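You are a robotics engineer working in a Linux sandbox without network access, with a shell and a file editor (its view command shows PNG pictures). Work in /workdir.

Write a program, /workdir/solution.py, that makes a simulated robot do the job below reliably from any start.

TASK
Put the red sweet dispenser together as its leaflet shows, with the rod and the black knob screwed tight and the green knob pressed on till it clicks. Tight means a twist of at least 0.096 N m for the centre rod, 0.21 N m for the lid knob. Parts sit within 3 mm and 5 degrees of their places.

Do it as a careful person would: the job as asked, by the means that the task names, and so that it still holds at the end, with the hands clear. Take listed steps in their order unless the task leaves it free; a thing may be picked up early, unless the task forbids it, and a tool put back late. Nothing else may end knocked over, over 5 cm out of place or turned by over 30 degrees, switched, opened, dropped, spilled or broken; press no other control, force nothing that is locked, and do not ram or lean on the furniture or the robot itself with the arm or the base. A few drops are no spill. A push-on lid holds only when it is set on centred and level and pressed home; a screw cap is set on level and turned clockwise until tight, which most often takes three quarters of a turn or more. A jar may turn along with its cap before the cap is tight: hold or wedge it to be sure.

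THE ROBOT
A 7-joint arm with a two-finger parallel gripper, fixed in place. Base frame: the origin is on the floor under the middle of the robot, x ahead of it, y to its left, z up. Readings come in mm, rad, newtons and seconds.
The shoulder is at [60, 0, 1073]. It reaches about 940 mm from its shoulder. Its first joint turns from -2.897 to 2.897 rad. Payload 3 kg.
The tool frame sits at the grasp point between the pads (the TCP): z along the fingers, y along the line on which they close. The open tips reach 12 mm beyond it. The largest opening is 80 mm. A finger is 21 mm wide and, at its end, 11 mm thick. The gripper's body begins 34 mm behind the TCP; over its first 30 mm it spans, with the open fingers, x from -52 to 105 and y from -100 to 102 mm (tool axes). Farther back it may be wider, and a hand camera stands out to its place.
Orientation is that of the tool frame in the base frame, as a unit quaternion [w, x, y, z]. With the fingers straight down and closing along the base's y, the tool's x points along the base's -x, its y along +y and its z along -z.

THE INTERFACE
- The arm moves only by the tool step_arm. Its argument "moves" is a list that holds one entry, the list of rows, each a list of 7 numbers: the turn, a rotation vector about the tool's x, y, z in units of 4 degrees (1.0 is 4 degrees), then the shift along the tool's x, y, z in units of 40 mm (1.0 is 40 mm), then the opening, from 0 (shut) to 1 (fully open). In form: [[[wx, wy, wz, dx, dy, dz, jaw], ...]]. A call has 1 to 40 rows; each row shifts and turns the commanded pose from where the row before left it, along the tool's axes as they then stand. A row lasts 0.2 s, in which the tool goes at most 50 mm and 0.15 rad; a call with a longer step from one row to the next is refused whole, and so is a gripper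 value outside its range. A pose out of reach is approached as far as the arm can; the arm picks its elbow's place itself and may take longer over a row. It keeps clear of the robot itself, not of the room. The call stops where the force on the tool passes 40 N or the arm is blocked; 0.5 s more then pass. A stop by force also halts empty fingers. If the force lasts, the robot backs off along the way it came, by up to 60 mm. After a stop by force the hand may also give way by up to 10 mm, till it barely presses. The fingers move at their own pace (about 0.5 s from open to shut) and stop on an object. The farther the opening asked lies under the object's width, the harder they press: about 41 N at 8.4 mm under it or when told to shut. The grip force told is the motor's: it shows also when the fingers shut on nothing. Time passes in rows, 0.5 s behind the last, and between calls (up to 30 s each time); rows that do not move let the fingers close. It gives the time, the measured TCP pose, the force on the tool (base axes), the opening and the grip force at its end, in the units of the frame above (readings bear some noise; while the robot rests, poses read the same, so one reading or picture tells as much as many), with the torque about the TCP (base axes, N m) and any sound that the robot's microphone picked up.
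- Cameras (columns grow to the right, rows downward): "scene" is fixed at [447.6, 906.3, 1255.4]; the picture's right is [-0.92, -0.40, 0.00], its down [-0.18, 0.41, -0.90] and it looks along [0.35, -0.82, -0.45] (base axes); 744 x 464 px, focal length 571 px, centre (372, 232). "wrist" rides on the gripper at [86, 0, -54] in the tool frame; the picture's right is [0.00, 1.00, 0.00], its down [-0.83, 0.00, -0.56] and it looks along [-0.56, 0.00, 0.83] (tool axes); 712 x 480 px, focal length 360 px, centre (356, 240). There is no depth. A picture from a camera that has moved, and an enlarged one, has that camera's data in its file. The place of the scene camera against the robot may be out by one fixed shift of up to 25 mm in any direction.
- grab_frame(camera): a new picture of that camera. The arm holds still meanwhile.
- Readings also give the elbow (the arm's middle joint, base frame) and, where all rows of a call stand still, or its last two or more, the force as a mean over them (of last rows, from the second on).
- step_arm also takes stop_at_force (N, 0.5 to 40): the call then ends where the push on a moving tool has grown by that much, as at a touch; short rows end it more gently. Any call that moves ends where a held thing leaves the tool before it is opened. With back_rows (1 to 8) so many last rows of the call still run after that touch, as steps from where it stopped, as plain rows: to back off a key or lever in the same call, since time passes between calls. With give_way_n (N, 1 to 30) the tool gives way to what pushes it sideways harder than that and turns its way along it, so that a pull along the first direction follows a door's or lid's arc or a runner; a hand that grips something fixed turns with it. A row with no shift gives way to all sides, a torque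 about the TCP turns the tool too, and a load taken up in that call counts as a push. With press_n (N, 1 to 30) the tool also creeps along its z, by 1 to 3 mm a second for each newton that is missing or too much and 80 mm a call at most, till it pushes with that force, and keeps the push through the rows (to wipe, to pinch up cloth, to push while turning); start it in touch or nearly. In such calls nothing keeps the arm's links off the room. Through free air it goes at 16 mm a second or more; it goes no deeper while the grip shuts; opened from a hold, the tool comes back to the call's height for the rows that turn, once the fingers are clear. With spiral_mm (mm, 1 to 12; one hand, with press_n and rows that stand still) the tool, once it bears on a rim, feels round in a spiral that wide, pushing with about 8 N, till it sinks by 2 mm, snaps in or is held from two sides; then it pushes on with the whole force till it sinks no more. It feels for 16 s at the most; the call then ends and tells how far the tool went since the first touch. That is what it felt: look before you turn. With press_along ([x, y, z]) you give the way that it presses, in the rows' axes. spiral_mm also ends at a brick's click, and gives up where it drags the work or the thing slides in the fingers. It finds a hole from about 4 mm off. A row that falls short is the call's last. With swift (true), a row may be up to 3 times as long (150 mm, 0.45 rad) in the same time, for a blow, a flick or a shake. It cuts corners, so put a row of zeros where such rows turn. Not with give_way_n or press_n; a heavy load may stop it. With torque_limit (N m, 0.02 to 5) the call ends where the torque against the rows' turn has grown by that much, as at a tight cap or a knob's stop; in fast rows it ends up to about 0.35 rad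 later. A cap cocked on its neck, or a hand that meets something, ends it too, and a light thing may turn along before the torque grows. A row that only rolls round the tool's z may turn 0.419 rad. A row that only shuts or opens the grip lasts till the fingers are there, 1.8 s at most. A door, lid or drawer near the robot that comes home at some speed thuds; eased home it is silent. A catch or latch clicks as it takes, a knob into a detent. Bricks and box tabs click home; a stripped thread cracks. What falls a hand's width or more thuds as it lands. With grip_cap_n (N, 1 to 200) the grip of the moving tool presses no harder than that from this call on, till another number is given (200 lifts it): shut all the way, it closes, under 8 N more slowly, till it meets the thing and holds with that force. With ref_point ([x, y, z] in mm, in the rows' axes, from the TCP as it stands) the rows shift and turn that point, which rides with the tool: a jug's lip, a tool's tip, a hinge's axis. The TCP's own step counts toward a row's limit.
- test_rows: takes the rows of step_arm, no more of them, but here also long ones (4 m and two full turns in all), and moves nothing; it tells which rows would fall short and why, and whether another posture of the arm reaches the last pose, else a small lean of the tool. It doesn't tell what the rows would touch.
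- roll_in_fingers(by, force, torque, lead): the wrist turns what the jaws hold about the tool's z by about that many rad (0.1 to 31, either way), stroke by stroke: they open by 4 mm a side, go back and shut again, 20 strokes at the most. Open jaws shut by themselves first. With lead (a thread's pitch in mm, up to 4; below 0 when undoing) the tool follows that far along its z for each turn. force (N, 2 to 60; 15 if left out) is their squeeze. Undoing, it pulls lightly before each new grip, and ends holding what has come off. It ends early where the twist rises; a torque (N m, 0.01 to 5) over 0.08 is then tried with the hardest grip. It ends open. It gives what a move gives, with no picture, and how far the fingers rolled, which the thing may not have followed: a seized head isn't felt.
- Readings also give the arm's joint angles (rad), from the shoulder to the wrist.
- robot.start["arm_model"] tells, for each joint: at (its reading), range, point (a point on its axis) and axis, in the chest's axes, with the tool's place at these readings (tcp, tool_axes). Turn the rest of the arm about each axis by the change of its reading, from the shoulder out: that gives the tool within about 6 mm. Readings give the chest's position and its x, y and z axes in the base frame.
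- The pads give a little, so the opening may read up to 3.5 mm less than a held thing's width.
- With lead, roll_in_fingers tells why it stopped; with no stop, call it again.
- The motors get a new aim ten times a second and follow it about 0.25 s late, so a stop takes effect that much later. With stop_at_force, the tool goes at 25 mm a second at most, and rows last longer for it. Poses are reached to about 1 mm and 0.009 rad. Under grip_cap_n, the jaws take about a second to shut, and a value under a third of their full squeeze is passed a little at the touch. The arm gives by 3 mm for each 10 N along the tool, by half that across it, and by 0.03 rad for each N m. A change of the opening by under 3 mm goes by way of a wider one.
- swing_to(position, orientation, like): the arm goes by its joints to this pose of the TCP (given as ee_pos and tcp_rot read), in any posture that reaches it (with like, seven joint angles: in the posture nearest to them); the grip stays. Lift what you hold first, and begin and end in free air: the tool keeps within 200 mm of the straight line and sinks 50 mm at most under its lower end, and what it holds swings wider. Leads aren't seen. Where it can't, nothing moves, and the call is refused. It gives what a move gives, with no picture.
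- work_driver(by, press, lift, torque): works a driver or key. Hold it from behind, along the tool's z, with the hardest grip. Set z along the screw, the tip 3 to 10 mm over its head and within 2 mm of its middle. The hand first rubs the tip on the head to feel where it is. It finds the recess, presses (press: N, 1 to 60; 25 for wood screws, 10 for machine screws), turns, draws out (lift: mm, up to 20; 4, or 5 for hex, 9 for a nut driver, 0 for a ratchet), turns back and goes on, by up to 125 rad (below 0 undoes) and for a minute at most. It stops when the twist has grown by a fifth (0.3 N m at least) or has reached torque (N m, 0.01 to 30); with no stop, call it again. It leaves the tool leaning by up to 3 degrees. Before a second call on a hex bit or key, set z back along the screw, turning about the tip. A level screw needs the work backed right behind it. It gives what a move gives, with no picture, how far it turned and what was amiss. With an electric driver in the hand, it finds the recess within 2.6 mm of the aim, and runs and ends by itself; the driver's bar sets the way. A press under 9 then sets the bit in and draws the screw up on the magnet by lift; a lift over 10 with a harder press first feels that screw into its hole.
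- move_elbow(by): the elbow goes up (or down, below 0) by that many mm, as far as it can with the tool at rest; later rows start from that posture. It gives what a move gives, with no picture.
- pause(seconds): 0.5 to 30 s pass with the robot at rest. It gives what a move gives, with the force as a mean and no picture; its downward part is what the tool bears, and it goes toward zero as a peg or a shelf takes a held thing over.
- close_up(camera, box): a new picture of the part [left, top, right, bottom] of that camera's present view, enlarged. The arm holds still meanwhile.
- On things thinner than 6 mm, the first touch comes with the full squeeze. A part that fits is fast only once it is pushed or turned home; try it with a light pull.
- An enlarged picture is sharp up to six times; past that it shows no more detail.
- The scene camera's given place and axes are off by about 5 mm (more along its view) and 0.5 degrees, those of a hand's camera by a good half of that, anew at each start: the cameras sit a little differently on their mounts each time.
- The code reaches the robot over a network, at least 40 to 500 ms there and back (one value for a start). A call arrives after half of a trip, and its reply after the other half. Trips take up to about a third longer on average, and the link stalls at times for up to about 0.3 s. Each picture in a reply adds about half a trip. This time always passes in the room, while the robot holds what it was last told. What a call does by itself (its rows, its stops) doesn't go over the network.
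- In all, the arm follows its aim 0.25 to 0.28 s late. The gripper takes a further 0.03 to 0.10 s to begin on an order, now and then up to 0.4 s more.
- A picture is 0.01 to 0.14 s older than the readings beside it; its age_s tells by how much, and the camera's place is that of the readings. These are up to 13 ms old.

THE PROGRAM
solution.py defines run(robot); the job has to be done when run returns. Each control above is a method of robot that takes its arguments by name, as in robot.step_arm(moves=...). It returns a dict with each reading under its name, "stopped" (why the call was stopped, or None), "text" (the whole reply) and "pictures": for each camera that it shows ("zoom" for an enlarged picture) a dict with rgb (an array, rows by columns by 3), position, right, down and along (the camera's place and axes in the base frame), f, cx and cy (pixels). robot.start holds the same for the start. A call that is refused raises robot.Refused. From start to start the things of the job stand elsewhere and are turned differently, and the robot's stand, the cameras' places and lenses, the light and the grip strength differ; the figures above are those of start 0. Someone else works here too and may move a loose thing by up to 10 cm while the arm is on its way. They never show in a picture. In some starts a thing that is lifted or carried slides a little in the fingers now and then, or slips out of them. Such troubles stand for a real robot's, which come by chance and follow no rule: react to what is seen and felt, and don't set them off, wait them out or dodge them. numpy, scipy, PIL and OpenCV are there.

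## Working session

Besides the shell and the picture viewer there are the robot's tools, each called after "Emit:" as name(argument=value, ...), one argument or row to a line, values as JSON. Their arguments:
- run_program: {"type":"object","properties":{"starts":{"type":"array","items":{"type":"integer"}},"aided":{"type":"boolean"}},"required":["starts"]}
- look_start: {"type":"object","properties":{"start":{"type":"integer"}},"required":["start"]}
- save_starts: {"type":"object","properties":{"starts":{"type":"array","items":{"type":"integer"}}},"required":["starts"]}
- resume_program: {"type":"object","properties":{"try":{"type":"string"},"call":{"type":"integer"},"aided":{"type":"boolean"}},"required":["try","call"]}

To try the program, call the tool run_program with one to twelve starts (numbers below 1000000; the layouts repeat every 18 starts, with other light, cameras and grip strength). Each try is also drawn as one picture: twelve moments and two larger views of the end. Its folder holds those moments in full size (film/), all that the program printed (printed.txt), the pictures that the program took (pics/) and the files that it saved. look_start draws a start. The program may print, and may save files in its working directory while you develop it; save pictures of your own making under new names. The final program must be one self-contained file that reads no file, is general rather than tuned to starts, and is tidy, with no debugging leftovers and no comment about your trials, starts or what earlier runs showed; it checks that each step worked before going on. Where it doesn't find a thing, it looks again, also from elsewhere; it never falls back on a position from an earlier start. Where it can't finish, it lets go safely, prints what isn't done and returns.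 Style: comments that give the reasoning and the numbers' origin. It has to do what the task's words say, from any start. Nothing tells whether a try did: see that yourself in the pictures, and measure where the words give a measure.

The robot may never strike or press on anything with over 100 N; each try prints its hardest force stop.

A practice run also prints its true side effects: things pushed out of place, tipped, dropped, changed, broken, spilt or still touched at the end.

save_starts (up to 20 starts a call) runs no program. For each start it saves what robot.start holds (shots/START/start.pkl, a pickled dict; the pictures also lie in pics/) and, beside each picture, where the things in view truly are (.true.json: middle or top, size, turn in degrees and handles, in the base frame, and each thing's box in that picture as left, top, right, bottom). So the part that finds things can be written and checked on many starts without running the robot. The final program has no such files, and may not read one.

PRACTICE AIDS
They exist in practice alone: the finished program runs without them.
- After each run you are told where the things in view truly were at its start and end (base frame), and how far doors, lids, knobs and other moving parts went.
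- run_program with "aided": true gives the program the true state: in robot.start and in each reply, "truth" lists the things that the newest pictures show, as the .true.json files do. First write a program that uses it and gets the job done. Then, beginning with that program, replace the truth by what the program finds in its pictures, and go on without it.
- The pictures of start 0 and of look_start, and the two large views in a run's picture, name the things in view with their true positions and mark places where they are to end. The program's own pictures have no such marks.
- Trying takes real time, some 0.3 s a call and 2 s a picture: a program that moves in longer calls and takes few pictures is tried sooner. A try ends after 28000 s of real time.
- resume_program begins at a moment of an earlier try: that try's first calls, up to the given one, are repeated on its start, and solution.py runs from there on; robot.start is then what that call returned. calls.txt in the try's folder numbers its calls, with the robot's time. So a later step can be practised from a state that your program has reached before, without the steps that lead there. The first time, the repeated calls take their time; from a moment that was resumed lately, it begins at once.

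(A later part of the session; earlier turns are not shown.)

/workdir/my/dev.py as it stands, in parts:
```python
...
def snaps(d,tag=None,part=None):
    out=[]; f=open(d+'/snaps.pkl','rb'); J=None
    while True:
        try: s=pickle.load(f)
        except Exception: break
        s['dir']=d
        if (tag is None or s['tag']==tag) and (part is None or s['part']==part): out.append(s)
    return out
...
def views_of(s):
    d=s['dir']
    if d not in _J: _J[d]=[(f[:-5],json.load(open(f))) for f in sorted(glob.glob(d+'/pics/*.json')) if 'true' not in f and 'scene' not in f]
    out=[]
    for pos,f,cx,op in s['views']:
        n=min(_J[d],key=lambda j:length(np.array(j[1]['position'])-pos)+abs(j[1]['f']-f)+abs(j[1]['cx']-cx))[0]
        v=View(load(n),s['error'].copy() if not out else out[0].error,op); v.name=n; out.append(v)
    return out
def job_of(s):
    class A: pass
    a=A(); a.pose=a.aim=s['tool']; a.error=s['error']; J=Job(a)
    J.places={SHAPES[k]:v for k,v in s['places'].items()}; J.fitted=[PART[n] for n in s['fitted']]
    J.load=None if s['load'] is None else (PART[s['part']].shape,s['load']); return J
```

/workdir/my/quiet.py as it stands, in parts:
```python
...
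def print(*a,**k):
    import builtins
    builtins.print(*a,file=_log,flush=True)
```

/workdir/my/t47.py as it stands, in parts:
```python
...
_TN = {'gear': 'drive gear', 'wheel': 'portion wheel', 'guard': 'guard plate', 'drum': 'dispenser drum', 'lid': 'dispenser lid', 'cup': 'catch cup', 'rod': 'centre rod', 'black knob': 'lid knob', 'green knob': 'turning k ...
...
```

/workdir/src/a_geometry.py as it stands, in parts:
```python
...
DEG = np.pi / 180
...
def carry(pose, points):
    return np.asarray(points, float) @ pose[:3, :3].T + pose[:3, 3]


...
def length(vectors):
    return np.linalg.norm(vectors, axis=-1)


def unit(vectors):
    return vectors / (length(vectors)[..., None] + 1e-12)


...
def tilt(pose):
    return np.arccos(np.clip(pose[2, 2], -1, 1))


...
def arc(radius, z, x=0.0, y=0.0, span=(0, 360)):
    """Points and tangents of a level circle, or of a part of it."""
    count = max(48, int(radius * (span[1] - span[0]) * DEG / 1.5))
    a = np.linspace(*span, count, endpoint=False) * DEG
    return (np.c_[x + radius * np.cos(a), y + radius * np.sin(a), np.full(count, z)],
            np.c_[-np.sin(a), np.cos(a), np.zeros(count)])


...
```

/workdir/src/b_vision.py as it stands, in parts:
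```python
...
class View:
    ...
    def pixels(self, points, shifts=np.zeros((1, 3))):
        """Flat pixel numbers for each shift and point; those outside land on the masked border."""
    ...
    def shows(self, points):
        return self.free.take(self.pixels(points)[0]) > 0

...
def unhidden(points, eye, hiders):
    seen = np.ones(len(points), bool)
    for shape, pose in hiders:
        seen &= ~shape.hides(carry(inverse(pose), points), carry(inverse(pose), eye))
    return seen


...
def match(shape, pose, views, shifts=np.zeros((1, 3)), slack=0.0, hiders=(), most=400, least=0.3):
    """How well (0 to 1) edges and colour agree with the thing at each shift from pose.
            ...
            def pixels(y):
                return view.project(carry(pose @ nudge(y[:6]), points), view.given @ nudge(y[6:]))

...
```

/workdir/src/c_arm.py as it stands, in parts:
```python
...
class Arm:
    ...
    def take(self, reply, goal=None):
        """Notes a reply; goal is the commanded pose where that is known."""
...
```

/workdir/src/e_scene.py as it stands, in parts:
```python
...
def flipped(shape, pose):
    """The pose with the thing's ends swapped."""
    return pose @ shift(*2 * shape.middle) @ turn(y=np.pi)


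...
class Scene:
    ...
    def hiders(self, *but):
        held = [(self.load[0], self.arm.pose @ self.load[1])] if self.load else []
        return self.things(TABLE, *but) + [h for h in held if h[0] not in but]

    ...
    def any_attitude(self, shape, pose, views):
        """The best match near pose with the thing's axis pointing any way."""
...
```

View /workdir/my/t1.png

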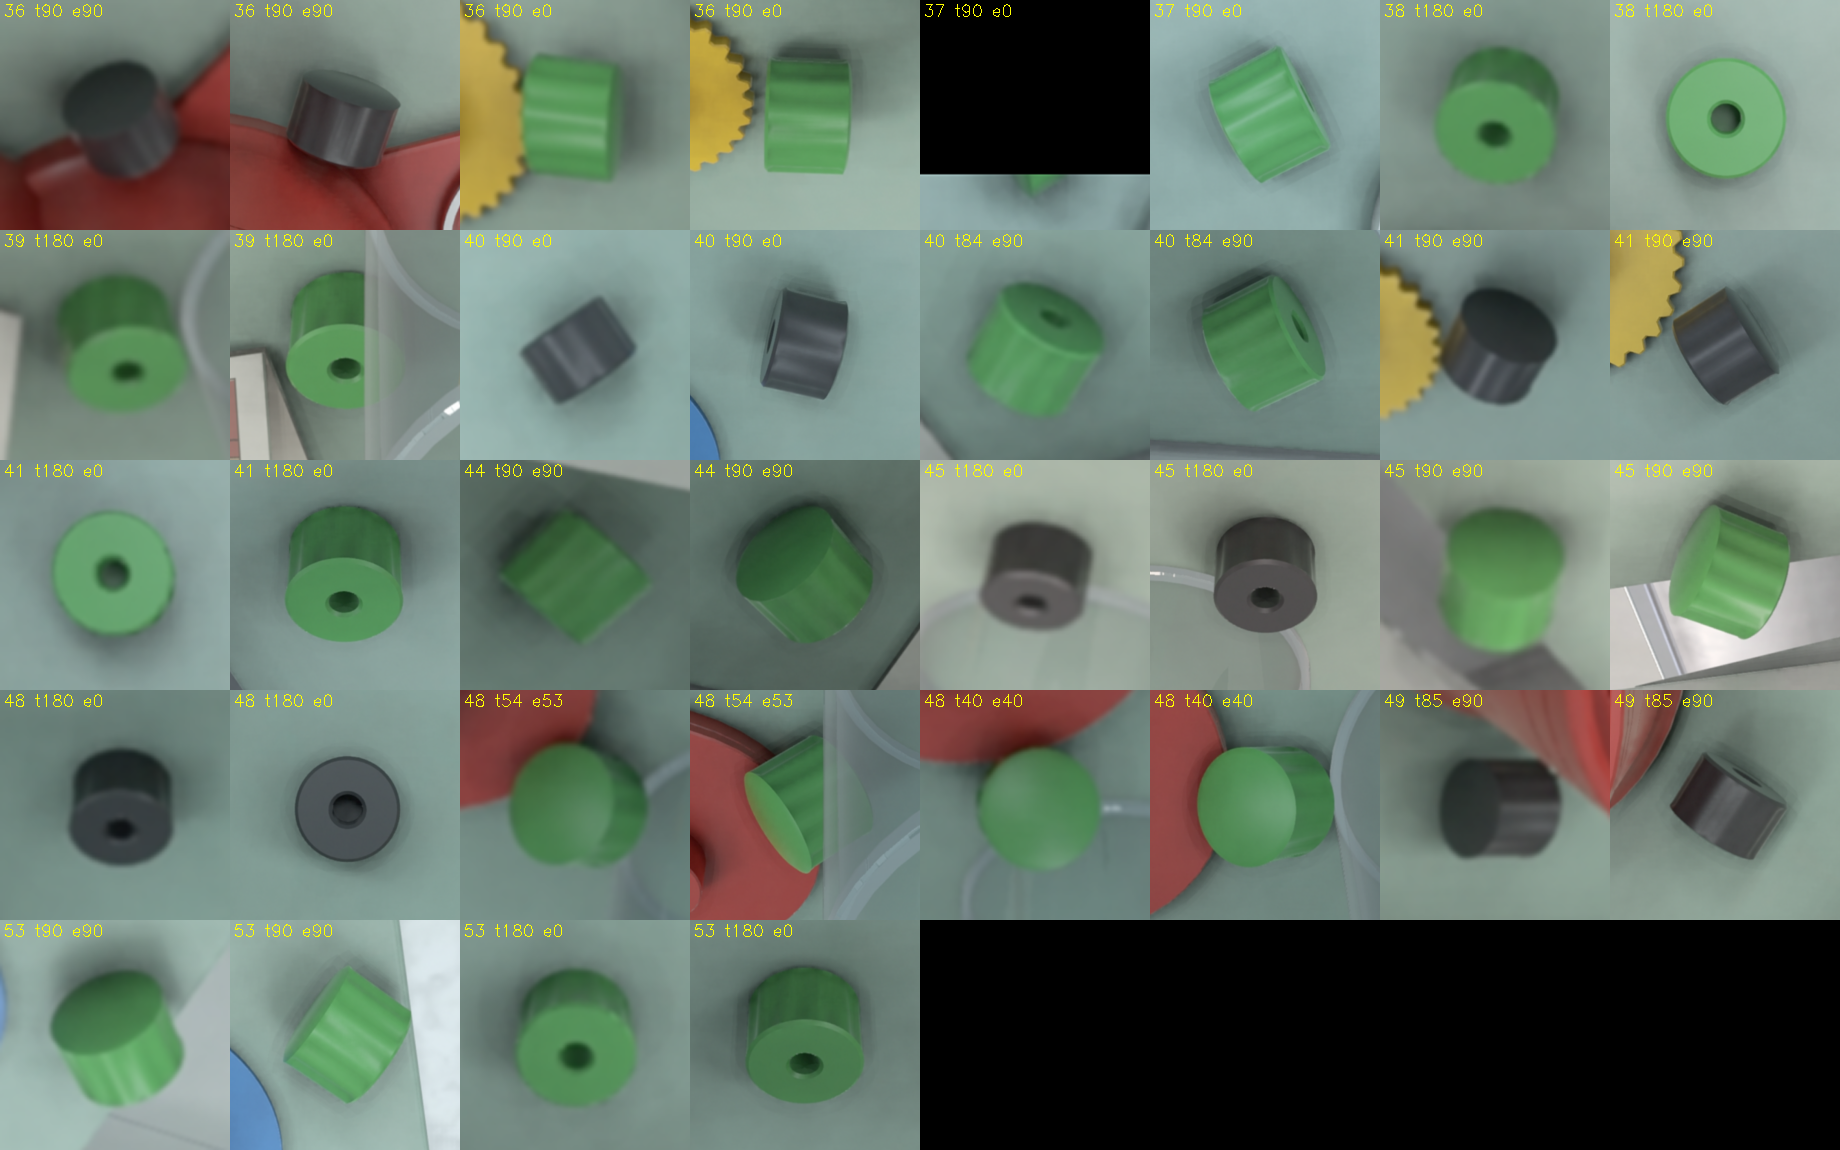

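```bash
cd /workdir && export OMP_NUM_THREADS=1 OPENBLAS_NUM_THREADS=1 && cat > my/t51.py <<'EOF'
exec(open('my/t47.py').read().split("if __name__=='__main__':\n  for d")[0])
def brightness(view,points):
    return view.image.mean(2).take(view.pixels(points)[0])
for d in sys.argv[1:]:
    for name in ('black knob','green knob'):
        part=PART[name]; shape=part.shape; n=0
        for s in snaps(d,'inspect',name):
            t=s['truth'].get(_TN[name])
            if not t or t['centre'][2]<700 or length(carry(s['pose'],shape.middle)-t['centre'])>40: continue
            n+=1
            if n>4: break
            J=job_of(s); V=views_of(s); H=J.hiders(shape)
            sc=match(shape,s['pose'],V,slack=0.7,hiders=H)[0]; t0=time.time()
            s2,p2=J.any_attitude(shape,s['pose'],V); dt=time.time()-t0
            p=p2 if s2>sc+0.03 else s['pose']
            out=[]
            for v in V:
                for e in (p,flipped(shape,p)):
                    f=-unit(v.eye-e[:3,3])@e[:3,2]
                    if f>0.1:
                        ring=carry(e,arc(9,0.6)[0]); mid=carry(e,arc(1.5,0.6)[0])
                        out.append('f%.2f r%.2f v%d'%(f,np.median(brightness(v,mid))/np.percentile(brightness(v,ring),25),(v.shows(mid)&unhidden(mid,v.eye,H)).all()))
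            print(d[-2:],name[:5],'true',t.get('tilt',0),'was %.2f t%d'%(sc,tilt(s['pose'])/DEG),'any %.2f t%d'%(s2,tilt(p2)/DEG),'err',length(carry(p,shape.middle)-t['centre']).round(1),out,round(dt,1))
EOF
timeout 550 python3 -u my/t51.py runs/025_start{36,37,38,39,40,41} > my/o1.txt 2>&1 &
cd /workdir; export OMP_NUM_THREADS=1 OPENBLAS_NUM_THREADS=1; timeout 550 python3 -u my/t51.py runs/025_start{44,45,46,48,49,53} > my/o2.txt 2>&1; wait; cat my/o1.txt my/o2.txt
```

```text
36 black true 0 was 0.91 t0 any 0.91 t0 err 0.9 ['f0.70 r1.01 v1', 'f0.87 r1.03 v1'] 7.1
36 black true 90 was 0.82 t90 any 0.82 t90 err 1.0 ['f0.67 r1.23 v1', 'f0.25 r1.11 v1'] 7.1
36 black true 0 was 0.92 t0 any 0.91 t0 err 1.1 ['f0.69 r0.98 v1', 'f0.95 r1.14 v1'] 7.8
36 green true 0 was 0.95 t0 any 0.95 t180 err 0.7 ['f1.00 r1.10 v1', 'f0.70 r1.02 v1'] 6.0
36 green true 90 was 0.51 t0 any 0.00 t161 err 5.5 ['f0.94 r1.18 v1', 'f0.70 r1.24 v1'] 7.2
37 black true 0 was 0.91 t0 any 0.91 t0 err 0.7 ['f0.71 r1.02 v1', 'f0.88 r1.30 v1'] 5.9
37 black true 0 was 0.92 t0 any 0.92 t179 err 0.6 ['f0.65 r1.01 v1', 'f0.88 r1.14 v1'] 5.1
37 green true 0 was 0.95 t0 any 0.95 t180 err 0.6 ['f0.71 r1.06 v1', 'f1.00 r1.11 v1'] 4.7
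37 green true 90 was 0.65 t0 any 0.65 t13 err 5.4 ['f0.96 r1.14 v0', 'f0.96 r1.06 v1'] 6.6
38 black true 0 was 0.94 t0 any 0.94 t0 err 1.1 ['f1.00 r1.24 v1', 'f0.87 r1.05 v1'] 10.0
38 green true 0 was 0.95 t0 any 0.95 t180 err 1.6 ['f0.70 r1.03 v1', 'f0.96 r1.06 v1'] 8.0
38 green true 180 was 0.97 t0 any 0.97 t179 err 0.9 ['f0.84 r0.27 v1', 'f1.00 r0.46 v1'] 7.1
39 black true 0 was 0.92 t0 any 0.92 t180 err 1.4 ['f0.71 r1.01 v1', 'f0.96 r1.15 v1'] 6.4
39 black true 0 was 0.92 t0 any 0.92 t0 err 0.8 ['f0.71 r1.31 v1', 'f0.96 r1.21 v1'] 6.3
39 green true 0 was 0.93 t0 any 0.94 t180 err 1.5 ['f0.87 r1.11 v1', 'f0.71 r1.01 v1'] 6.3
39 green true 180 was 0.79 t0 any 0.79 t180 err 1.2 ['f0.68 r0.24 v1', 'f0.70 r0.25 v1'] 4.9
40 black true 0 was 0.91 t0 any 0.91 t0 err 1.1 ['f0.71 r0.99 v1', 'f0.96 r1.14 v1'] 6.1
40 black true 90 was 0.58 t0 any 0.00 t13 err 9.2 ['f1.00 r1.18 v1', 'f0.87 r1.32 v1'] 5.9
40 green true 0 was 0.94 t0 any 0.94 t180 err 0.5 ['f0.70 r1.03 v1', 'f0.70 r1.23 v1'] 4.1
40 green true 84 was 0.81 t90 any 0.83 t91 err 2.2 ['f0.55 r0.64 v1', 'f0.33 r0.54 v1'] 3.7
40 green true 84 was 0.77 t90 any 0.75 t90 err 1.6 ['f0.60 r0.65 v1', 'f0.21 r0.80 v1'] 3.8
40 green true 84 was 0.76 t90 any 0.61 t168 err 1.7 ['f0.60 r0.65 v1', 'f0.21 r0.82 v1'] 3.7
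41 black true 0 was 0.93 t0 any 0.93 t179 err 1.4 ['f1.00 r1.24 v1', 'f0.71 r1.01 v1'] 3.8
41 black true 90 was 0.84 t90 any 0.84 t90 err 0.6 ['f0.61 r1.23 v1', 'f0.13 r1.12 v1'] 3.7
41 green true 0 was 0.94 t0 any 0.94 t0 err 0.5 ['f0.70 r1.21 v1', 'f0.87 r1.02 v1'] 3.5
41 green true 180 was 0.96 t0 any 0.96 t0 err 0.6 ['f0.99 r0.31 v1', 'f0.71 r0.25 v1'] 3.6
44 black true 0 was 0.91 t0 any 0.91 t0 err 1.6 ['f0.71 r1.01 v1', 'f0.96 r1.12 v1'] 7.7
44 green true 0 was 0.94 t0 any 0.93 t180 err 1.4 ['f0.49 r1.01 v1', 'f0.83 r1.04 v1'] 6.9
44 green true 90 was 0.70 t90 any 0.69 t90 err 0.5 ['f0.56 r1.12 v1'] 7.1
44 green true 90 was 0.88 t90 any 0.88 t90 err 1.2 ['f0.54 r1.23 v1', 'f0.22 r1.01 v1'] 6.8
44 green true 90 was 0.87 t90 any 0.87 t90 err 1.2 ['f0.54 r1.18 v1', 'f0.22 r1.03 v1'] 5.4
45 black true 0 was 0.91 t0 any 0.91 t0 err 0.9 ['f0.70 r1.38 v1', 'f0.87 r1.05 v1'] 7.0
45 black true 180 was 0.90 t0 any 0.90 t180 err 1.0 ['f0.54 r0.32 v1', 'f0.71 r0.22 v1'] 6.8
45 green true 0 was 0.96 t0 any 0.96 t0 err 0.7 ['f0.70 r1.01 v1', 'f0.96 r1.06 v1'] 5.1
45 green true 90 was 0.86 t90 any 0.86 t90 err 1.3 ['f0.74 r1.23 v1', 'f0.28 r1.01 v1'] 7.1
45 green true 90 was 0.83 t90 any 0.83 t90 err 1.5 ['f0.27 r1.07 v1', 'f0.58 r1.09 v1'] 7.0
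45 green true 90 was 0.85 t90 any 0.85 t90 err 1.6 ['f0.58 r1.23 v1', 'f0.28 r1.01 v1'] 8.0
46 black true 0 was 0.92 t0 any 0.91 t180 err 1.3 ['f0.70 r1.41 v1', 'f0.86 r1.07 v1'] 7.6
46 green true 0 was 0.96 t0 any 0.95 t180 err 1.2 ['f1.00 r1.11 v1', 'f0.69 r1.02 v1'] 7.3
48 black true 0 was 0.92 t0 any 0.92 t180 err 1.3 ['f0.70 r1.39 v1', 'f0.95 r1.21 v1'] 6.3
48 black true 0 was 0.91 t0 any 0.92 t180 err 0.7 ['f0.74 r1.01 v1', 'f0.87 r1.35 v1'] 5.6
48 black true 180 was 0.95 t0 any 0.95 t0 err 1.0 ['f0.71 r0.18 v1', 'f1.00 r0.52 v1'] 5.1
48 green true 0 was 0.95 t0 any 0.95 t179 err 0.8 ['f0.70 r1.16 v1', 'f0.95 r1.06 v1'] 8.3
48 green true 54 was 0.88 t53 any 0.88 t126 err 0.8 ['f0.85 r1.18 v1', 'f0.27 r1.04 v1'] 7.0
48 green true 48 was 0.91 t47 any 0.92 t47 err 1.3 ['f0.99 r1.16 v1', 'f0.75 r1.12 v1'] 4.7
48 green true 40 was 0.93 t40 any 0.90 t43 err 0.5 ['f0.99 r1.09 v1', 'f0.82 r1.16 v1'] 4.2
49 black true 0 was 0.90 t0 any 0.00 t17 err 1.4 ['f0.70 r1.19 v1', 'f0.95 r1.17 v1'] 4.1
49 black true 85 was 0.81 t90 any 0.81 t90 err 1.4 ['f0.47 r1.12 v1', 'f0.20 r1.42 v1'] 4.1
49 black true 85 was 0.77 t90 any 0.70 t26 err 1.2 ['f0.20 r1.17 v1', 'f0.56 r0.43 v1'] 4.4
49 black true 85 was 0.77 t90 any 0.76 t90 err 1.2 ['f0.56 r0.67 v1', 'f0.20 r1.56 v1'] 3.9
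49 green true 0 was 0.96 t0 any 0.95 t180 err 0.7 ['f1.00 r1.08 v1', 'f0.70 r0.99 v1'] 3.9
53 black true 0 was 0.93 t0 any 0.92 t179 err 0.1 ['f1.00 r1.22 v1', 'f0.87 r1.35 v1'] 3.9
53 green true 0 was 0.93 t0 any 0.93 t0 err 0.7 ['f0.71 r1.02 v1', 'f1.00 r1.11 v1'] 3.8
53 green true 90 was 0.88 t90 any 0.88 t90 err 1.0 ['f0.62 r1.21 v1', 'f0.12 r1.01 v1'] 3.8
53 green true 90 was 0.78 t90 any 0.79 t90 err 1.2 ['f0.12 r1.02 v1'] 3.8
53 green true 180 was 0.95 t0 any 0.94 t180 err 0.4 ['f0.87 r0.26 v1', 'f0.70 r0.26 v1'] 3.8
```

```bash
cd /workdir && ls && ls my src runs | head -120 && wc -l src/*.py my/debug.py && cat my/build.sh
```

```text
my
pics
runs
shots
solution.py
src
start0
my:
basefit.py
brief.sh
build.sh
cals.pkl
debug.py
dev.py
err1.npy
fit0.py
geo.py
leaflets.pkl
lib0.py
m_scene0.png
m_scene1.png
m_wrist0.png
m_wrist1.png
mont.py
o1.txt
o2.txt
partfit.py
quiet.py
refine.py
src_017
src_019
src_024
t1.png
t10.py
t11.py
t12.py
t13.py
t14.py
t15.py
t2.png
t20.py
t21.py
t22.py
t23.py
t24.py
t3.py
t30.py
t31.py
t32.py
t33.py
t34.py
t35.py
t36.py
t37.py
t38.py
t39.py
t4.py
t40.py
t41.py
t42.py
t43.py
t44.py
t45.py
t46.py
t47.py
t48.py
t49.py
t5.py
t50.py
t51.py
t6.py
t7.py
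t8.py
t9.py
t_base.py
t_base2.py
t_parts.py
tile.py
x1.npy
x1.py
x2.py
x3.py
x4.py
x5.py
x_drop.py
x_look.py

runs:
002_start0
003_start1
004_start1
005_start1
006_start1
007_start1
008_start1
009_start1
010_start0
010_start1
010_start2
010_start3
010_start4
010_start5
010_start6
010_start7
010_start8
011_start10
011_start11
011_start12
011_start13
011_start14
011_start15
011_start16
011_start17
011_start9
012_start1
013_start1
013_start14
013_start15
013_start2
013_start3
013_start4
013_start8
013_start9
014_start8
015_start8
015_start9
016_start8
  281 src/a_geometry.py
  287 src/b_vision.py
   92 src/c_arm.py
  208 src/d_plan.py
  435 src/e_scene.py
  599 src/f_job.py
   43 my/debug.py
 1945 total
cd /workdir; cat src/*.py my/debug.py $1 > solution.py
```

```bash
cd /workdir && cat src/a_geometry.py src/b_vision.py
```

```text
"""Puts the sweet dispenser together in the order of its leaflet.

Each thing has a small model of its edges and its bulk. The edges are fitted to
the hand camera's pictures: on the table, in the fingers and in the finished
place. The bulk is what the hand is planned around. Lengths are in mm, angles
in rad unless named otherwise, and poses are 4 x 4 matrices in the base frame.
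"""
import itertools
from contextlib import suppress
from functools import cache

import cv2
import numpy as np
from scipy.optimize import least_squares
from scipy.spatial.transform import Rotation

DEG = np.pi / 180
UP = np.array([0.0, 0.0, 1.0])


class Setback(Exception):
    """A step didn't work; it is tried again from what is seen then."""


# ---------------------------------------------------------------- poses

def frame(position=(0, 0, 0), rotation=np.eye(3)):
    pose = np.eye(4)
    pose[:3, :3], pose[:3, 3] = rotation, position
    return pose


def shift(x=0.0, y=0.0, z=0.0):
    return frame((x, y, z))


def turn(x=0.0, y=0.0, z=0.0):
    return frame(rotation=cv2.Rodrigues(np.array([x, y, z], float))[0])


def inverse(pose):
    return frame(-pose[:3, :3].T @ pose[:3, 3], pose[:3, :3].T)


def carry(pose, points):
    return np.asarray(points, float) @ pose[:3, :3].T + pose[:3, 3]


def nudge(six):
    return shift(*six[:3]) @ turn(*six[3:])


def rotvec(pose):
    return Rotation.from_matrix(pose[:3, :3]).as_rotvec()


def length(vectors):
    return np.linalg.norm(vectors, axis=-1)


def unit(vectors):
    return vectors / (length(vectors)[..., None] + 1e-12)


def wrap(angle):
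    return (angle + np.pi) % (2 * np.pi) - np.pi


def heading(pose):
    return np.arctan2(pose[1, 0], pose[0, 0])


def tilt(pose):
    return np.arccos(np.clip(pose[2, 2], -1, 1))


def apart(a, b):
    return length(a[:3, 3] - b[:3, 3])


def swing(a, b):
    """The shortest turn that takes direction a to direction b."""
    axis = np.cross(a, b)
    return turn(*unit(axis) * np.arctan2(length(axis), np.dot(a, b)))


DOWN = turn(y=np.pi)    # fingers down, camera on the robot's side


def hand(yaw, lean=0.0):
    """A downward tool; with lean its fingers point away from the camera's side."""
    return turn(z=yaw) @ DOWN @ turn(y=-lean)


# ---------------------------------------------------------------- shapes

def arc(radius, z, x=0.0, y=0.0, span=(0, 360)):
    """Points and tangents of a level circle, or of a part of it."""
    count = max(48, int(radius * (span[1] - span[0]) * DEG / 1.5))
    a = np.linspace(*span, count, endpoint=False) * DEG
    return (np.c_[x + radius * np.cos(a), y + radius * np.sin(a), np.full(count, z)],
            np.c_[-np.sin(a), np.cos(a), np.zeros(count)])


def line(a, b, step=1.5):
    a, b = np.array(a, float), np.array(b, float)
    count = max(2, int(length(b - a) / step))
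    along = (np.arange(count) + 0.5) / count
    return a + along[:, None] * (b - a), np.tile(unit(b - a), (count, 1))


def spoke(degrees, r0, r1, z):
    c, s = np.cos(degrees * DEG), np.sin(degrees * DEG)
    return line((r0 * c, r0 * s, z), (r1 * c, r1 * s, z))


def outline(*corners):
    return [line(a, b) for a, b in zip(corners, corners[1:] + corners[:1])]


class Shape:
    """A thing in its own frame, whose origin is the middle of its foot.

    edges: its sharp edges. tubes: round solids (inner radius, outer radius,
    bottom, top). boxes: solids (low corner, high corner). walls: round sides
    whose outline shows (radius, bottom, radius, top). core: points inside it,
    which show its colour from any side. opaque: the tubes that can't be seen
    through, where those aren't all.
    """

    def __init__(self, edges=(), tubes=(), boxes=(), walls=(), colour=None, core=(),
                 opaque=None):
        self.points = np.vstack([np.zeros((0, 3))] + [e[0] for e in edges])
        self.tangents = np.vstack([np.zeros((0, 3))] + [e[1] for e in edges])
        self.tubes, self.boxes, self.walls = tubes, np.array(boxes, float), walls
        self.colour, self.opaque = colour, opaque or tubes
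        self.core = np.vstack([np.zeros((0, 3))] + [e[0][::4] for e in core])
        self.hull = np.vstack([self.points[::4]] + [arc(outer, z)[0][::4] for _, outer, *ends in tubes
                                                    for z in np.linspace(*ends, 3)])
        self.middle = np.array([0, 0, self.hull[:, 2].max(initial=0) / 2])
        self.radius = length(self.hull - self.middle).max(initial=0)

    def edges(self, eye, most):
        """Of about `most` points on edges and side outlines, those that can be seen from eye."""
        points, tangents = [self.points], [self.tangents]
        for r0, z0, r1, z1 in self.walls:
            away = length(eye[:2])
            if away > 1.2 * max(r0, r1):
                for side in (-1, 1):
                    a = np.arctan2(eye[1], eye[0]) + side * np.arccos(r1 / away)
                    c, s = np.cos(a), np.sin(a)
                    # Long straight lines are common in a room, so they get no more say than a rim.
                    p, t = line((r0 * c, r0 * s, z0), (r1 * c, r1 * s, z1), max(1.5, (z1 - z0) / 24))
                    points.append(p)
                    tangents.append(t)
        every = 1 + sum(map(len, points)) // most
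        points, tangents = np.vstack(points)[::every], np.vstack(tangents)[::every]
        seen = ~self.hides(points, eye)
        return points[seen], tangents[seen]

    def hides(self, points, eye, skin=0.4):
        """Which points have this solid between them and eye."""
        hidden = np.zeros(len(points), bool)
        ray = eye - points
        ray[abs(ray) < 1e-9] = 1e-9

        def slab(axis, low, high):
            t = (np.array([[low + skin], [high - skin]]) - points[:, axis]) / ray[:, axis]
            return t.min(0), t.max(0)

        def barrel(radius):
            a, b = (ray[:, :2] ** 2).sum(1), (ray[:, :2] * points[:, :2]).sum(1)
            root = np.sqrt(np.maximum(b * b - a * ((points[:, :2] ** 2).sum(1) - radius ** 2), 0))
            return (-b - root) / a, (-b + root) / a

        def common(*spans):
            return (np.max([s[0] for s in spans], 0).clip(0),
                    np.min([s[1] for s in spans], 0).clip(max=1))

        for inner, outer, bottom, top in self.opaque:
            enter, leave = common(slab(2, bottom, top), barrel(outer - skin))
            bore = barrel(inner + skin)
            hidden |= (enter < leave) & ~((inner > 0) & (bore[0] <= enter) & (leave <= bore[1]))
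        for low, high in self.boxes:
            enter, leave = common(*(slab(k, low[k], high[k]) for k in range(3)))
            hidden |= enter < leave
        return hidden

    def distance(self, points):
        """How far each point is from the solid (below 0 inside it)."""
        def beyond(*excess):
            return (np.sqrt(sum(np.maximum(e, 0) ** 2 for e in excess))
                    + np.minimum(np.maximum.reduce(excess), 0))

        x, y, z = np.moveaxis(points, -1, 0)
        radius = np.hypot(x, y)
        found = [beyond(np.maximum(inner - radius, radius - outer) if inner else radius - outer,
                        np.maximum(bottom - z, z - top))
                 for inner, outer, bottom, top in self.tubes]
        found += [beyond(*(np.maximum(a - v, v - b) for a, v, b in zip(low, (x, y, z), high)))
                  for low, high in self.boxes]
        return np.minimum.reduce(found)


def stacked(layers):
    """One shape for (shape, height) pairs on a common axis; only the lowest has boxes."""
    def lifted(tubes, z):
        return [(inner, outer, bottom + z, top + z) for inner, outer, bottom, top in tubes]

    return Shape(edges=[(shape.points + z * UP, shape.tangents) for shape, z in layers],
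                 tubes=[t for shape, z in layers for t in lifted(shape.tubes, z)],
                 opaque=[t for shape, z in layers for t in lifted(shape.opaque, z)],
                 walls=[(r0, z0 + z, r1, z1 + z) for shape, z in layers for r0, z0, r1, z1 in shape.walls],
                 boxes=layers[0][0].boxes)


# All sizes below were measured in enlarged pictures taken from several sides.
# The dispenser's frame has x away from the chute and the side box towards -y.
# Boxes reach down into the table, so that nothing can seem to fit under them.
STUD_TOP = 110.5
PIN = (0.0, -93.8)
TRAY_RING = (-109.0, 0.0)
BASE = Shape(
    edges=[arc(58.8, 102.7), arc(56.5, 103.4), arc(54.5, 101.3), arc(48.8, 94.5),
           arc(3, STUD_TOP), arc(3.75, 70.6, *PIN),
           arc(27.5, 12.4, *TRAY_RING), arc(30.6, 12.3, *TRAY_RING),
           line((-144, -34, 6), (-144, 34, 6)),
           *(line((-143, y, 6), (-70, y, 6)) for y in (-35, 35)),
           spoke(155, 23, 41, 65.6), spoke(205, 23, 41, 65.6)],
    tubes=[(0, 65.7, 0, 11), (0, 58.8, 0, 65.6), (48.8, 58.8, 65, 94.5), (54.5, 58.8, 94, 101.6),
           (56, 58.8, 101, 103), (0, 5.5, 65, 102), (0, 3.3, 102, STUD_TOP)],
    boxes=[((-19, -112, -20), (19, -55, 60)), ((-144, -35, -20), (-55, 35, 6)),
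           ((-83, -19, 44), (-55, 19, 60)), ((-2.5, -96, 60), (2.5, -91, 71))],
    colour="red",
    core=[arc(50, 100), arc(52, 20), arc(35, 50), arc(15, 3, *TRAY_RING), arc(10, 30, 0, -98),
          arc(12, 50, 0, -75), arc(10, 10, 0, -98)])

# The table top, and in its frame the shelving at its right edge and the wall behind.
TABLE_FRONT = Shape(edges=[line((-300, -413, 0), (-300, 413, 0))])
TABLE_SIDES = Shape(edges=[line((-300, y, 0), (300, y, 0)) for y in (-413, 413)])
TABLE = Shape(boxes=[((-300, -413, -40), (300, 413, 0))])
SHELVING = Shape(boxes=[((-177, -900, 28), (320, -421, 65)), ((-179, -900, 28), (-167, -421, 143)),
                        ((-119, -900, 348), (320, -421, 465)), ((305, -900, 0), (500, 900, 900))])

# The leaflet is an A3 card that leans back from its lower edge; its stand fills the room behind.
LEAFLET_LEAN = 30 * DEG
LEAFLET = Shape(edges=outline((0, -210, 0), (0, 210, 0), (0, 210, 297), (0, -210, 297)),
                boxes=[((0, -210, 0), (100, 210, 297))])
BOARD = Shape(edges=outline((-85, -30, 12), (85, -30, 12), (85, 30, 12), (-85, 30, 12)),
              boxes=[((-85, -30, -20), (85, 30, 12))], colour="wood",
              core=[line((-78, y, 9), (78, y, 9)) for y in (-20, 20)])

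# The parts' edges are rounded off, so they show about 1 mm inside the parts' full heights.
GEAR = Shape(edges=[arc(12, 18.7), arc(5.9, 19.3), arc(12, 4.3), arc(37.8, 3.8)],
             tubes=[(6, 37.5, 0, 3.8), (6, 12, 0, 19)], walls=[(12, 4.5, 12, 18.7)],
             colour="yellow", core=[arc(30, 3), arc(18, 3)])
WHEEL = Shape(edges=[arc(18, 24.9), arc(12.5, 25.4), arc(44.8, 12.9), arc(44.8, 0.3)],
              tubes=[(12.5, 44.8, 0.3, 13), (12.5, 18, 0.3, 25)], walls=[(17.9, 14, 17.9, 24.9)],
              colour="white", core=[arc(43, 12), arc(15.2, 24)])
# The guard's plate spans 240 degrees; in its place the gap faces +x.
GUARD = Shape(edges=[arc(23.9, 13.5), arc(18.6, 14.2), arc(48.2, 2, span=(60, 300)),
                     spoke(60, 25, 48, 2), spoke(300, 25, 48, 2)],
              tubes=[(18.6, 48, 0, 2.2), (18.6, 24, 0, 13.8)], walls=[(24, 3, 24, 13.5)],
              colour="blue", core=[arc(38, 2, span=(66, 294)), arc(21.3, 13)])
ROD = Shape(edges=[arc(8.9, 98.9), arc(9, 0), arc(3, 126.8)],
            tubes=[(0, 9, 0, 99), (0, 3.9, 99, 126), (0, 3, 99, 127)],
            walls=[(9, 0, 9, 99), (3.95, 100, 3.95, 126)], core=[line((0, 0, 8), (0, 0, 92))])
# Of the clear drum, mainly a frosted band at each end shows.
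DRUM = Shape(edges=[arc(50.65, z) for z in (0.3, 3.3, 106.4, 109.4)]
             + [arc(53.8, z) for z in (-0.5, 3.1, 106, 108.8)],
             tubes=[(50.7, 54, 0, 110)], opaque=[(50.7, 53.8, 0, 3), (50.7, 53.8, 106.3, 109)])
LID = Shape(edges=[arc(19.5, 22.9), arc(4.4, 23.4), arc(58.8, 8.8), arc(58.8, 0.2)],
            tubes=[(0, 58.8, 0, 9), (0, 19.5, 0, 23.1)], walls=[(19.5, 10, 19.5, 22.9)],
            colour="red", core=[arc(50, 8), arc(30, 8)])
BLACK_KNOB = Shape(edges=[arc(15, 18.2), arc(15, 0.5)], tubes=[(0, 15, 0.5, 18.4)],
                   walls=[(14.9, 1, 14.9, 18)], colour="black", core=[arc(10, 15), arc(10, 6)])
GREEN_KNOB = Shape(edges=[arc(17, 22.5), arc(17, 0.6)], tubes=[(0, 17, 0.6, 22.7)],
                   walls=[(16.8, 1, 16.8, 22)], colour="green", core=[arc(12, 19), arc(12, 8)])
CUP = Shape(edges=[arc(27.4, 33.3), arc(25.8, 33.8), arc(24.9, 0)],
            tubes=[(25.5, 26, 0, 33.4), (0, 24.9, 0, 2)], walls=[(25.1, 0, 27.4, 33.3)])

# ---------------------------------------------------------------- seeing

# The hand camera's nominal place on the tool; columns: right, down, along.
MOUNT = frame((86.1, 0, -53.7), [[0, -0.8269, -0.5624], [1, 0, 0], [0, -0.5624, 0.8269]])
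DIRECTIONS = 8      # edge directions that a search tells apart


def finger_boxes(opening):
    """Pad, slanted stem and root of both fingers, as corner points in the tool frame."""
    sections = [(11, 0, 11), (-8, 0, 14), (-27, 14, 27), (-36, 14, 27)]     # z, inner y, outer y
    return [np.array([(x, side * (opening / 2 + y), z) for z, *ys in pair for y in ys
                      for x in (-10.5, 10.5)])
            for side in (-1, 1) for pair in zip(sections, sections[1:])]


class View:
    """One picture. error is the camera's offset on its mount, shared by all its pictures."""

    def __init__(self, picture, error, opening=None):
        axes = np.array([picture[k] for k in ("right", "down", "along")], float).T
        self.given = frame(picture["position"], Rotation.from_matrix(axes).as_matrix())
        self.error, self.f = error, picture["f"]
        self.centre = np.array([picture["cx"], picture["cy"]]) - 0.5
        self.image = cv2.GaussianBlur(picture["rgb"].astype(np.float32), (0, 0), 1.0)
        self.tool = self.given @ inverse(MOUNT)
        self.free = np.zeros(self.image.shape[:2], np.uint8)
        self.free[4:-4, 4:-4] = 1
        self.cache = {}
        if opening is not None:
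            for corners in finger_boxes(opening):
                # 1 mm more all round covers what the finger's model leaves out.
                corners = corners + np.sign(corners - corners.mean(0))
                hull = cv2.convexHull(self.project(carry(self.tool, corners)).astype(np.int32))
                cv2.fillConvexPoly(self.free, hull, 0)

    @property
    def pose(self):
        return self.given @ nudge(self.error)

    @property
    def eye(self):
        return self.pose[:3, 3]

    def project(self, points, pose=None):
        local = carry(inverse(self.pose if pose is None else pose), points)
        return local[..., :2] / np.maximum(local[..., 2:], 1.0) * self.f + self.centre

    def scale(self, point):
        """Pixels for each mm at this point."""
        return self.f / max(carry(inverse(self.pose), point)[2], 30.0)

    def pixels(self, points, shifts=np.zeros((1, 3))):
        """Flat pixel numbers for each shift and point; those outside land on the masked border."""
        back = inverse(self.pose)
        x, y, depth = (carry(back, points).T.astype(np.float32)[:, None]
                       + (back[:3, :3] @ shifts.T).astype(np.float32)[..., None])
        scale = np.float32(self.f) / np.maximum(depth, 1)
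        rows, columns = self.free.shape
        u, v = ((a * scale + float(c + 0.5)).clip(0, n - 1).astype(np.int32)
                for a, c, n in zip((x, y), self.centre, (columns, rows)))
        return v * columns + u

    def shows(self, points):
        return self.free.take(self.pixels(points)[0]) > 0

    def normals(self, points, tangents):
        along = unit(self.project(points + 0.2 * tangents) - self.project(points))
        return np.c_[along[:, 1], -along[:, 0]]

    def edge_maps(self, slack):
        """For each direction, how clear an edge (0 to 1) lies within slack pixels."""
        if "edges" not in self.cache:
            gx, gy = (cv2.Sobel(self.image, cv2.CV_32F, *d, scale=1 / 8) for d in ((1, 0), (0, 1)))
            xx, yy, xy = (gx * gx).sum(2), (gy * gy).sum(2), (gx * gy).sum(2)
            contrast = np.hypot(xx - yy, 2 * xy) / (self.image.mean(2) + 40) ** 2
            # Grain and soft shadows change by under 1.5 % a pixel, the drum's rim by 4 %.
            strength = contrast ** 2 / (contrast ** 2 + 0.02 ** 4)
            angle = np.arctan2(2 * xy, xx - yy)
            self.cache["edges"] = [
                (255 * strength * np.cos(angle - 2 * np.pi * k / DIRECTIONS).clip(0) ** 2)
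                .astype(np.uint8) for k in range(DIRECTIONS)]
        if slack not in self.cache:
            disc = cv2.getStructuringElement(cv2.MORPH_ELLIPSE, (2 * slack + 1,) * 2)
            maps = [cv2.dilate(m, disc) for m in self.cache["edges"]]
            # Clutter has edges in all directions; a true edge has none across it.
            self.cache[slack] = np.array([cv2.addWeighted(m, 1, maps[k - DIRECTIONS // 2], -0.4, 0)
                                          for k, m in enumerate(maps)])
        return self.cache[slack]

    def colour(self, name):
        """Where the picture has this colour. Ratios of channels outlast changes of light."""
        if name not in self.cache:
            red, green, blue = np.moveaxis(np.log(self.image + 4), 2, 0)
            a, b = red - green, blue - green
            table = (a < -0.07) & (a > -0.3) & (b - a > 0.02) & (b < 0.1) & (self.free > 0)
            light = green - np.median(green[table] if table.mean() > 0.03 else green)
            tinge = np.median(a[table]) if table.mean() > 0.03 else -0.17
            grey = (abs(a + 0.05) < 0.17) & (abs(b) < 0.2)
            self.cache.update(
                red=(a > 0.42) & (abs(b) < 0.3), yellow=(a > 0) & (a < 0.5) & (b < -0.5),
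                wood=(a > 0.08) & (a < 0.42) & (b < -0.18) & (b > -0.7),
                blue=(a < -0.3) & (b > 0.24), green=(a < -0.32) & (b < -0.22),
                white=grey & (light > 0.1), black=grey & (light < -0.33), grey=grey,
                steel=grey & (a > tinge + 0.05))
        return self.cache[name]


def unhidden(points, eye, hiders):
    seen = np.ones(len(points), bool)
    for shape, pose in hiders:
        seen &= ~shape.hides(carry(inverse(pose), points), carry(inverse(pose), eye))
    return seen


def thinned(count, most):
    return np.linspace(0, count - 1, min(count, most)).astype(int)


def visible_edges(shape, pose, view, hiders=(), most=400):
    """Up to `most` edge points (own frame) that face the view, and their normals in it."""
    points, tangents = shape.edges(carry(inverse(pose), view.eye), 2 * most)
    chosen = thinned(len(points), most)
    chosen = chosen[unhidden(carry(pose, points[chosen]), view.eye, hiders)]
    points, tangents = points[chosen], tangents[chosen]
    return points, view.normals(carry(pose, points), tangents @ pose[:3, :3].T)


def colour_share(shape, pose, views, shifts, hiders=(), most=24):
    """How much of the thing would have its colour at each shift from pose."""
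    # Standing, the rod mirrors the table; lying, it mirrors the ceiling.
    colour = "steel" if shape is ROD and abs(pose[2, 2]) < 0.3 else shape.colour
    if not colour:
        return np.ones(len(shifts))
    coloured, sampled = np.zeros(len(shifts)), np.zeros(len(shifts))
    core = carry(pose, shape.core[thinned(len(shape.core), most)])
    for view in views:
        at = view.pixels(core[unhidden(core, view.eye, hiders)], shifts)
        free = view.free.take(at)
        shaded = colour in ("white", "steel") and apart(view.pose, pose) < 200     # by the hand
        coloured += (view.colour("grey" if shaded else colour).take(at) * free).sum(1)
        sampled += free.sum(1)
    return coloured / np.maximum(sampled, 1)


def match(shape, pose, views, shifts=np.zeros((1, 3)), slack=0.0, hiders=(), most=400, least=0.3):
    """How well (0 to 1) edges and colour agree with the thing at each shift from pose.

    slack is how far, in mm, an edge may be off. Where under the share `least`
    of the edges is in view, the score drops, so that it can't be high by chance.
    """
    found, sought = np.zeros(len(shifts)), np.zeros(len(shifts))
    for view in views:
        points, normals = visible_edges(shape, pose, view, hiders, most)
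        maps = view.edge_maps(int(np.clip(round(slack * view.scale(pose[:3, 3])), 1, 8)))
        kind = np.rint(np.arctan2(normals[:, 1], normals[:, 0]) / np.pi * DIRECTIONS).astype(int)
        at = view.pixels(carry(pose, points), shifts)
        free = view.free.take(at)
        found += (maps.take(at + kind % DIRECTIONS * view.free.size) * free).sum(1) / 255
        sought += free.sum(1)
    score = found / np.maximum(sought, least * min(most, len(shape.points)))
    # Highlights bleach up to a third of a glossy part.
    return score * (colour_share(shape, pose, views, shifts, hiders, most // 4) / 0.7).clip(max=1)


def grid(radius, step, first=(1, 0, 0), second=(0, 1, 0)):
    steps = np.arange(-(radius // step), radius // step + 1) * step
    a, b = (g.reshape(-1, 1) for g in np.meshgrid(steps, steps))
    return a * np.array(first) + b * np.array(second)


def best_match(shape, poses, views, shifts, slack, hiders=(), most=120, least=0.3):
    """The best of these poses under these shifts: (score, pose)."""
    best = (0.0, poses[0])
    for pose in poses:
        scores = match(shape, pose, views, shifts, slack, hiders, most, least)
        if scores.max() > best[0]:
            # With slack the best shifts form a plateau; its middle is the answer.
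            top = shifts[scores.argmax()]
            plateau = (scores > 0.97 * scores.max()) & (length(shifts - top) < 3 * slack + 0.1)
            best = (scores.max(), shift(*shifts[plateau].mean(0)) @ pose)
    return best


def nearest_edges(view, at, normals, window):
    """From each pixel in `at`, the signed distance to the edge along its normal, and a weight."""
    steps = np.arange(-np.ceil(window) - 1, np.ceil(window) + 1.1, 0.5)
    across = (at[:, None] + normals[:, None] * steps[:, None]).astype(np.float32)
    along = np.c_[-normals[:, 1], normals[:, 0]].astype(np.float32)[:, None]
    profile = sum(cv2.remap(view.image, across + k * along, None, cv2.INTER_LINEAR)
                  for k in (-1, 0, 1)) / 3
    slope = length(profile[:, 2:] - profile[:, :-2])
    left, mid, right = slope[:, :-2], slope[:, 1:-1], slope[:, 2:]
    contrast = mid / (profile.mean((1, 2))[:, None] + 40)
    peaks = (mid >= left) & (mid > right)
    merit = peaks * np.sqrt(contrast) * np.exp(-(steps[2:-2] / window) ** 2)
    i, k = np.arange(len(at)), merit.argmax(1)
    fine = (left[i, k] - right[i, k]) / (left[i, k] - 2 * mid[i, k] + right[i, k] - 1e-9) / 4
    weight = peaks[i, k] * contrast[i, k] ** 4 / (contrast[i, k] ** 4 + 0.02 ** 4)
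    return steps[2:-2][k] + fine.clip(-0.25, 0.25), weight


def fit(shape, pose, views, spread, hiders=(), windows=(2.0, 1.5, 1.0, 0.8, 0.6, 0.6),
        camera_spread=None):
    """The pose near `pose` at which the model's edges lie on those of the pictures.

    spread: how far each shift (mm) and turn (degrees) of the thing's own frame
    may be off; 0 keeps it. With camera_spread the camera's offset is fitted too.
    """
    units = np.array([1, 1, 1, DEG, DEG, DEG])
    sigma = np.r_[spread * units, np.zeros(6) if camera_spread is None else camera_spread * units]
    loose = np.flatnonzero(sigma)
    x = np.r_[np.zeros(6), views[0].error]
    for window in windows:
        normal, pull = np.diag(np.ones(len(loose))), -x[loose] / sigma[loose]
        for view in views:
            now = pose @ nudge(x[:6])
            points, normals = visible_edges(shape, now, view, hiders, max(400, len(shape.points) // 3))
            seen = view.shows(carry(now, points))
            points, normals = points[seen], normals[seen]
            if len(points) < 8:
                continue

            def pixels(y):
                return view.project(carry(pose @ nudge(y[:6]), points), view.given @ nudge(y[6:]))

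            at, reach = pixels(x), max(window * view.scale(now[:3, 3]), 1.5)
            miss, weight = nearest_edges(view, at, normals, reach)
            # Neighbouring points share their errors, so each counts as good to 1.5 pixels only.
            weight = weight / (1 + (miss / (0.4 * reach)) ** 2) ** 2 / 1.5 ** 2
            slopes = np.array([((pixels(x + 0.01 * sigma * (np.arange(12) == k)) - at) * normals)
                               .sum(1) * 100 for k in loose])
            normal += (slopes * weight) @ slopes.T
            pull += (slopes * weight) @ miss
        x[loose] += np.linalg.solve(normal, pull) * sigma[loose]
        views[0].error[:] = x[6:]
    return pose @ nudge(x[:6])


def search(shape, attitudes, views, spots):
    """Rough poses of the thing resting at these spots in any of these attitudes, best first.

    Its outline is taken to stay the same within a tile of 56 mm.
    """
    found = {}
    for attitude in attitudes:
        likely = spots[colour_share(shape, attitude, views, spots) > 0.3]
        for tile in np.unique(np.rint(likely[:, :2] / 56), axis=0):
            pose = shift(*tile * 56, spots[0, 2]) @ attitude
            seeing = [v for v in views if v.shows(carry(pose, shape.middle) + grid(28, 28)).any()]
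            best = best_match(shape, [pose], seeing, grid(28, 3.5), 2.3, most=64, least=len(views) / 4)
            found[tuple(tile)] = max(best, found.get(tuple(tile), best), key=lambda f: f[0])
    return [pose for score, pose in sorted(found.values(), key=lambda f: -f[0]) if score > 0.1]


CAMERA_SPREAD = np.array([3, 3, 3, 0.4, 0.4, 0.4])      # mm and degrees, from the data sheet


def calibrate(site, views):
    """Fits the dispenser's pose and the camera's offset on its mount to the same pictures.

    The rim has several edges close together, which a fit from afar would mix
    up. So each picture is first matched by itself, and the offset that explains
    their disagreement is the start for the common fit.
    """
    error = views[0].error
    marks = BASE.points[::15]
    seen = []
    for view in views:
        poses = [site @ shift(z=z) @ turn(z=yaw * DEG) for z in range(-8, 9, 2) for yaw in (-2, 0, 2)]
        _, pose = best_match(BASE, poses, [view], grid(8, 1), 0.5, most=200)
        pose = fit(BASE, pose, [view], np.array([2, 2, 2, 0, 0, 1.5]), windows=(1.5, 1.2, 1, 0.8))
        shown = marks[view.shows(carry(pose, marks))]
        seen.append((view, shown, view.project(carry(pose, shown))))
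    sigma = np.r_[5, 5, 2, 1e-3, 1e-3, 2, CAMERA_SPREAD] * np.tile([1, 1, 1, DEG, DEG, DEG], 2)

    def misses(x):
        return np.concatenate([x / sigma] + [
            (view.project(carry(site @ nudge(x[:6]), shown), view.given @ nudge(x[6:])) - at).ravel()
            for view, shown, at in seen])

    x = least_squares(misses, np.r_[np.zeros(6), error], x_scale=sigma, loss="soft_l1").x
    error[:] = x[6:]
    site = shift(*carry(site, x[:3])) @ turn(z=heading(site) + x[5])
    return fit(BASE, site, views, np.array([3, 3, 2, 0, 0, 1]), camera_spread=CAMERA_SPREAD,
               windows=(1.2, 1.0, 0.8, 0.8, 0.6, 0.6))
```

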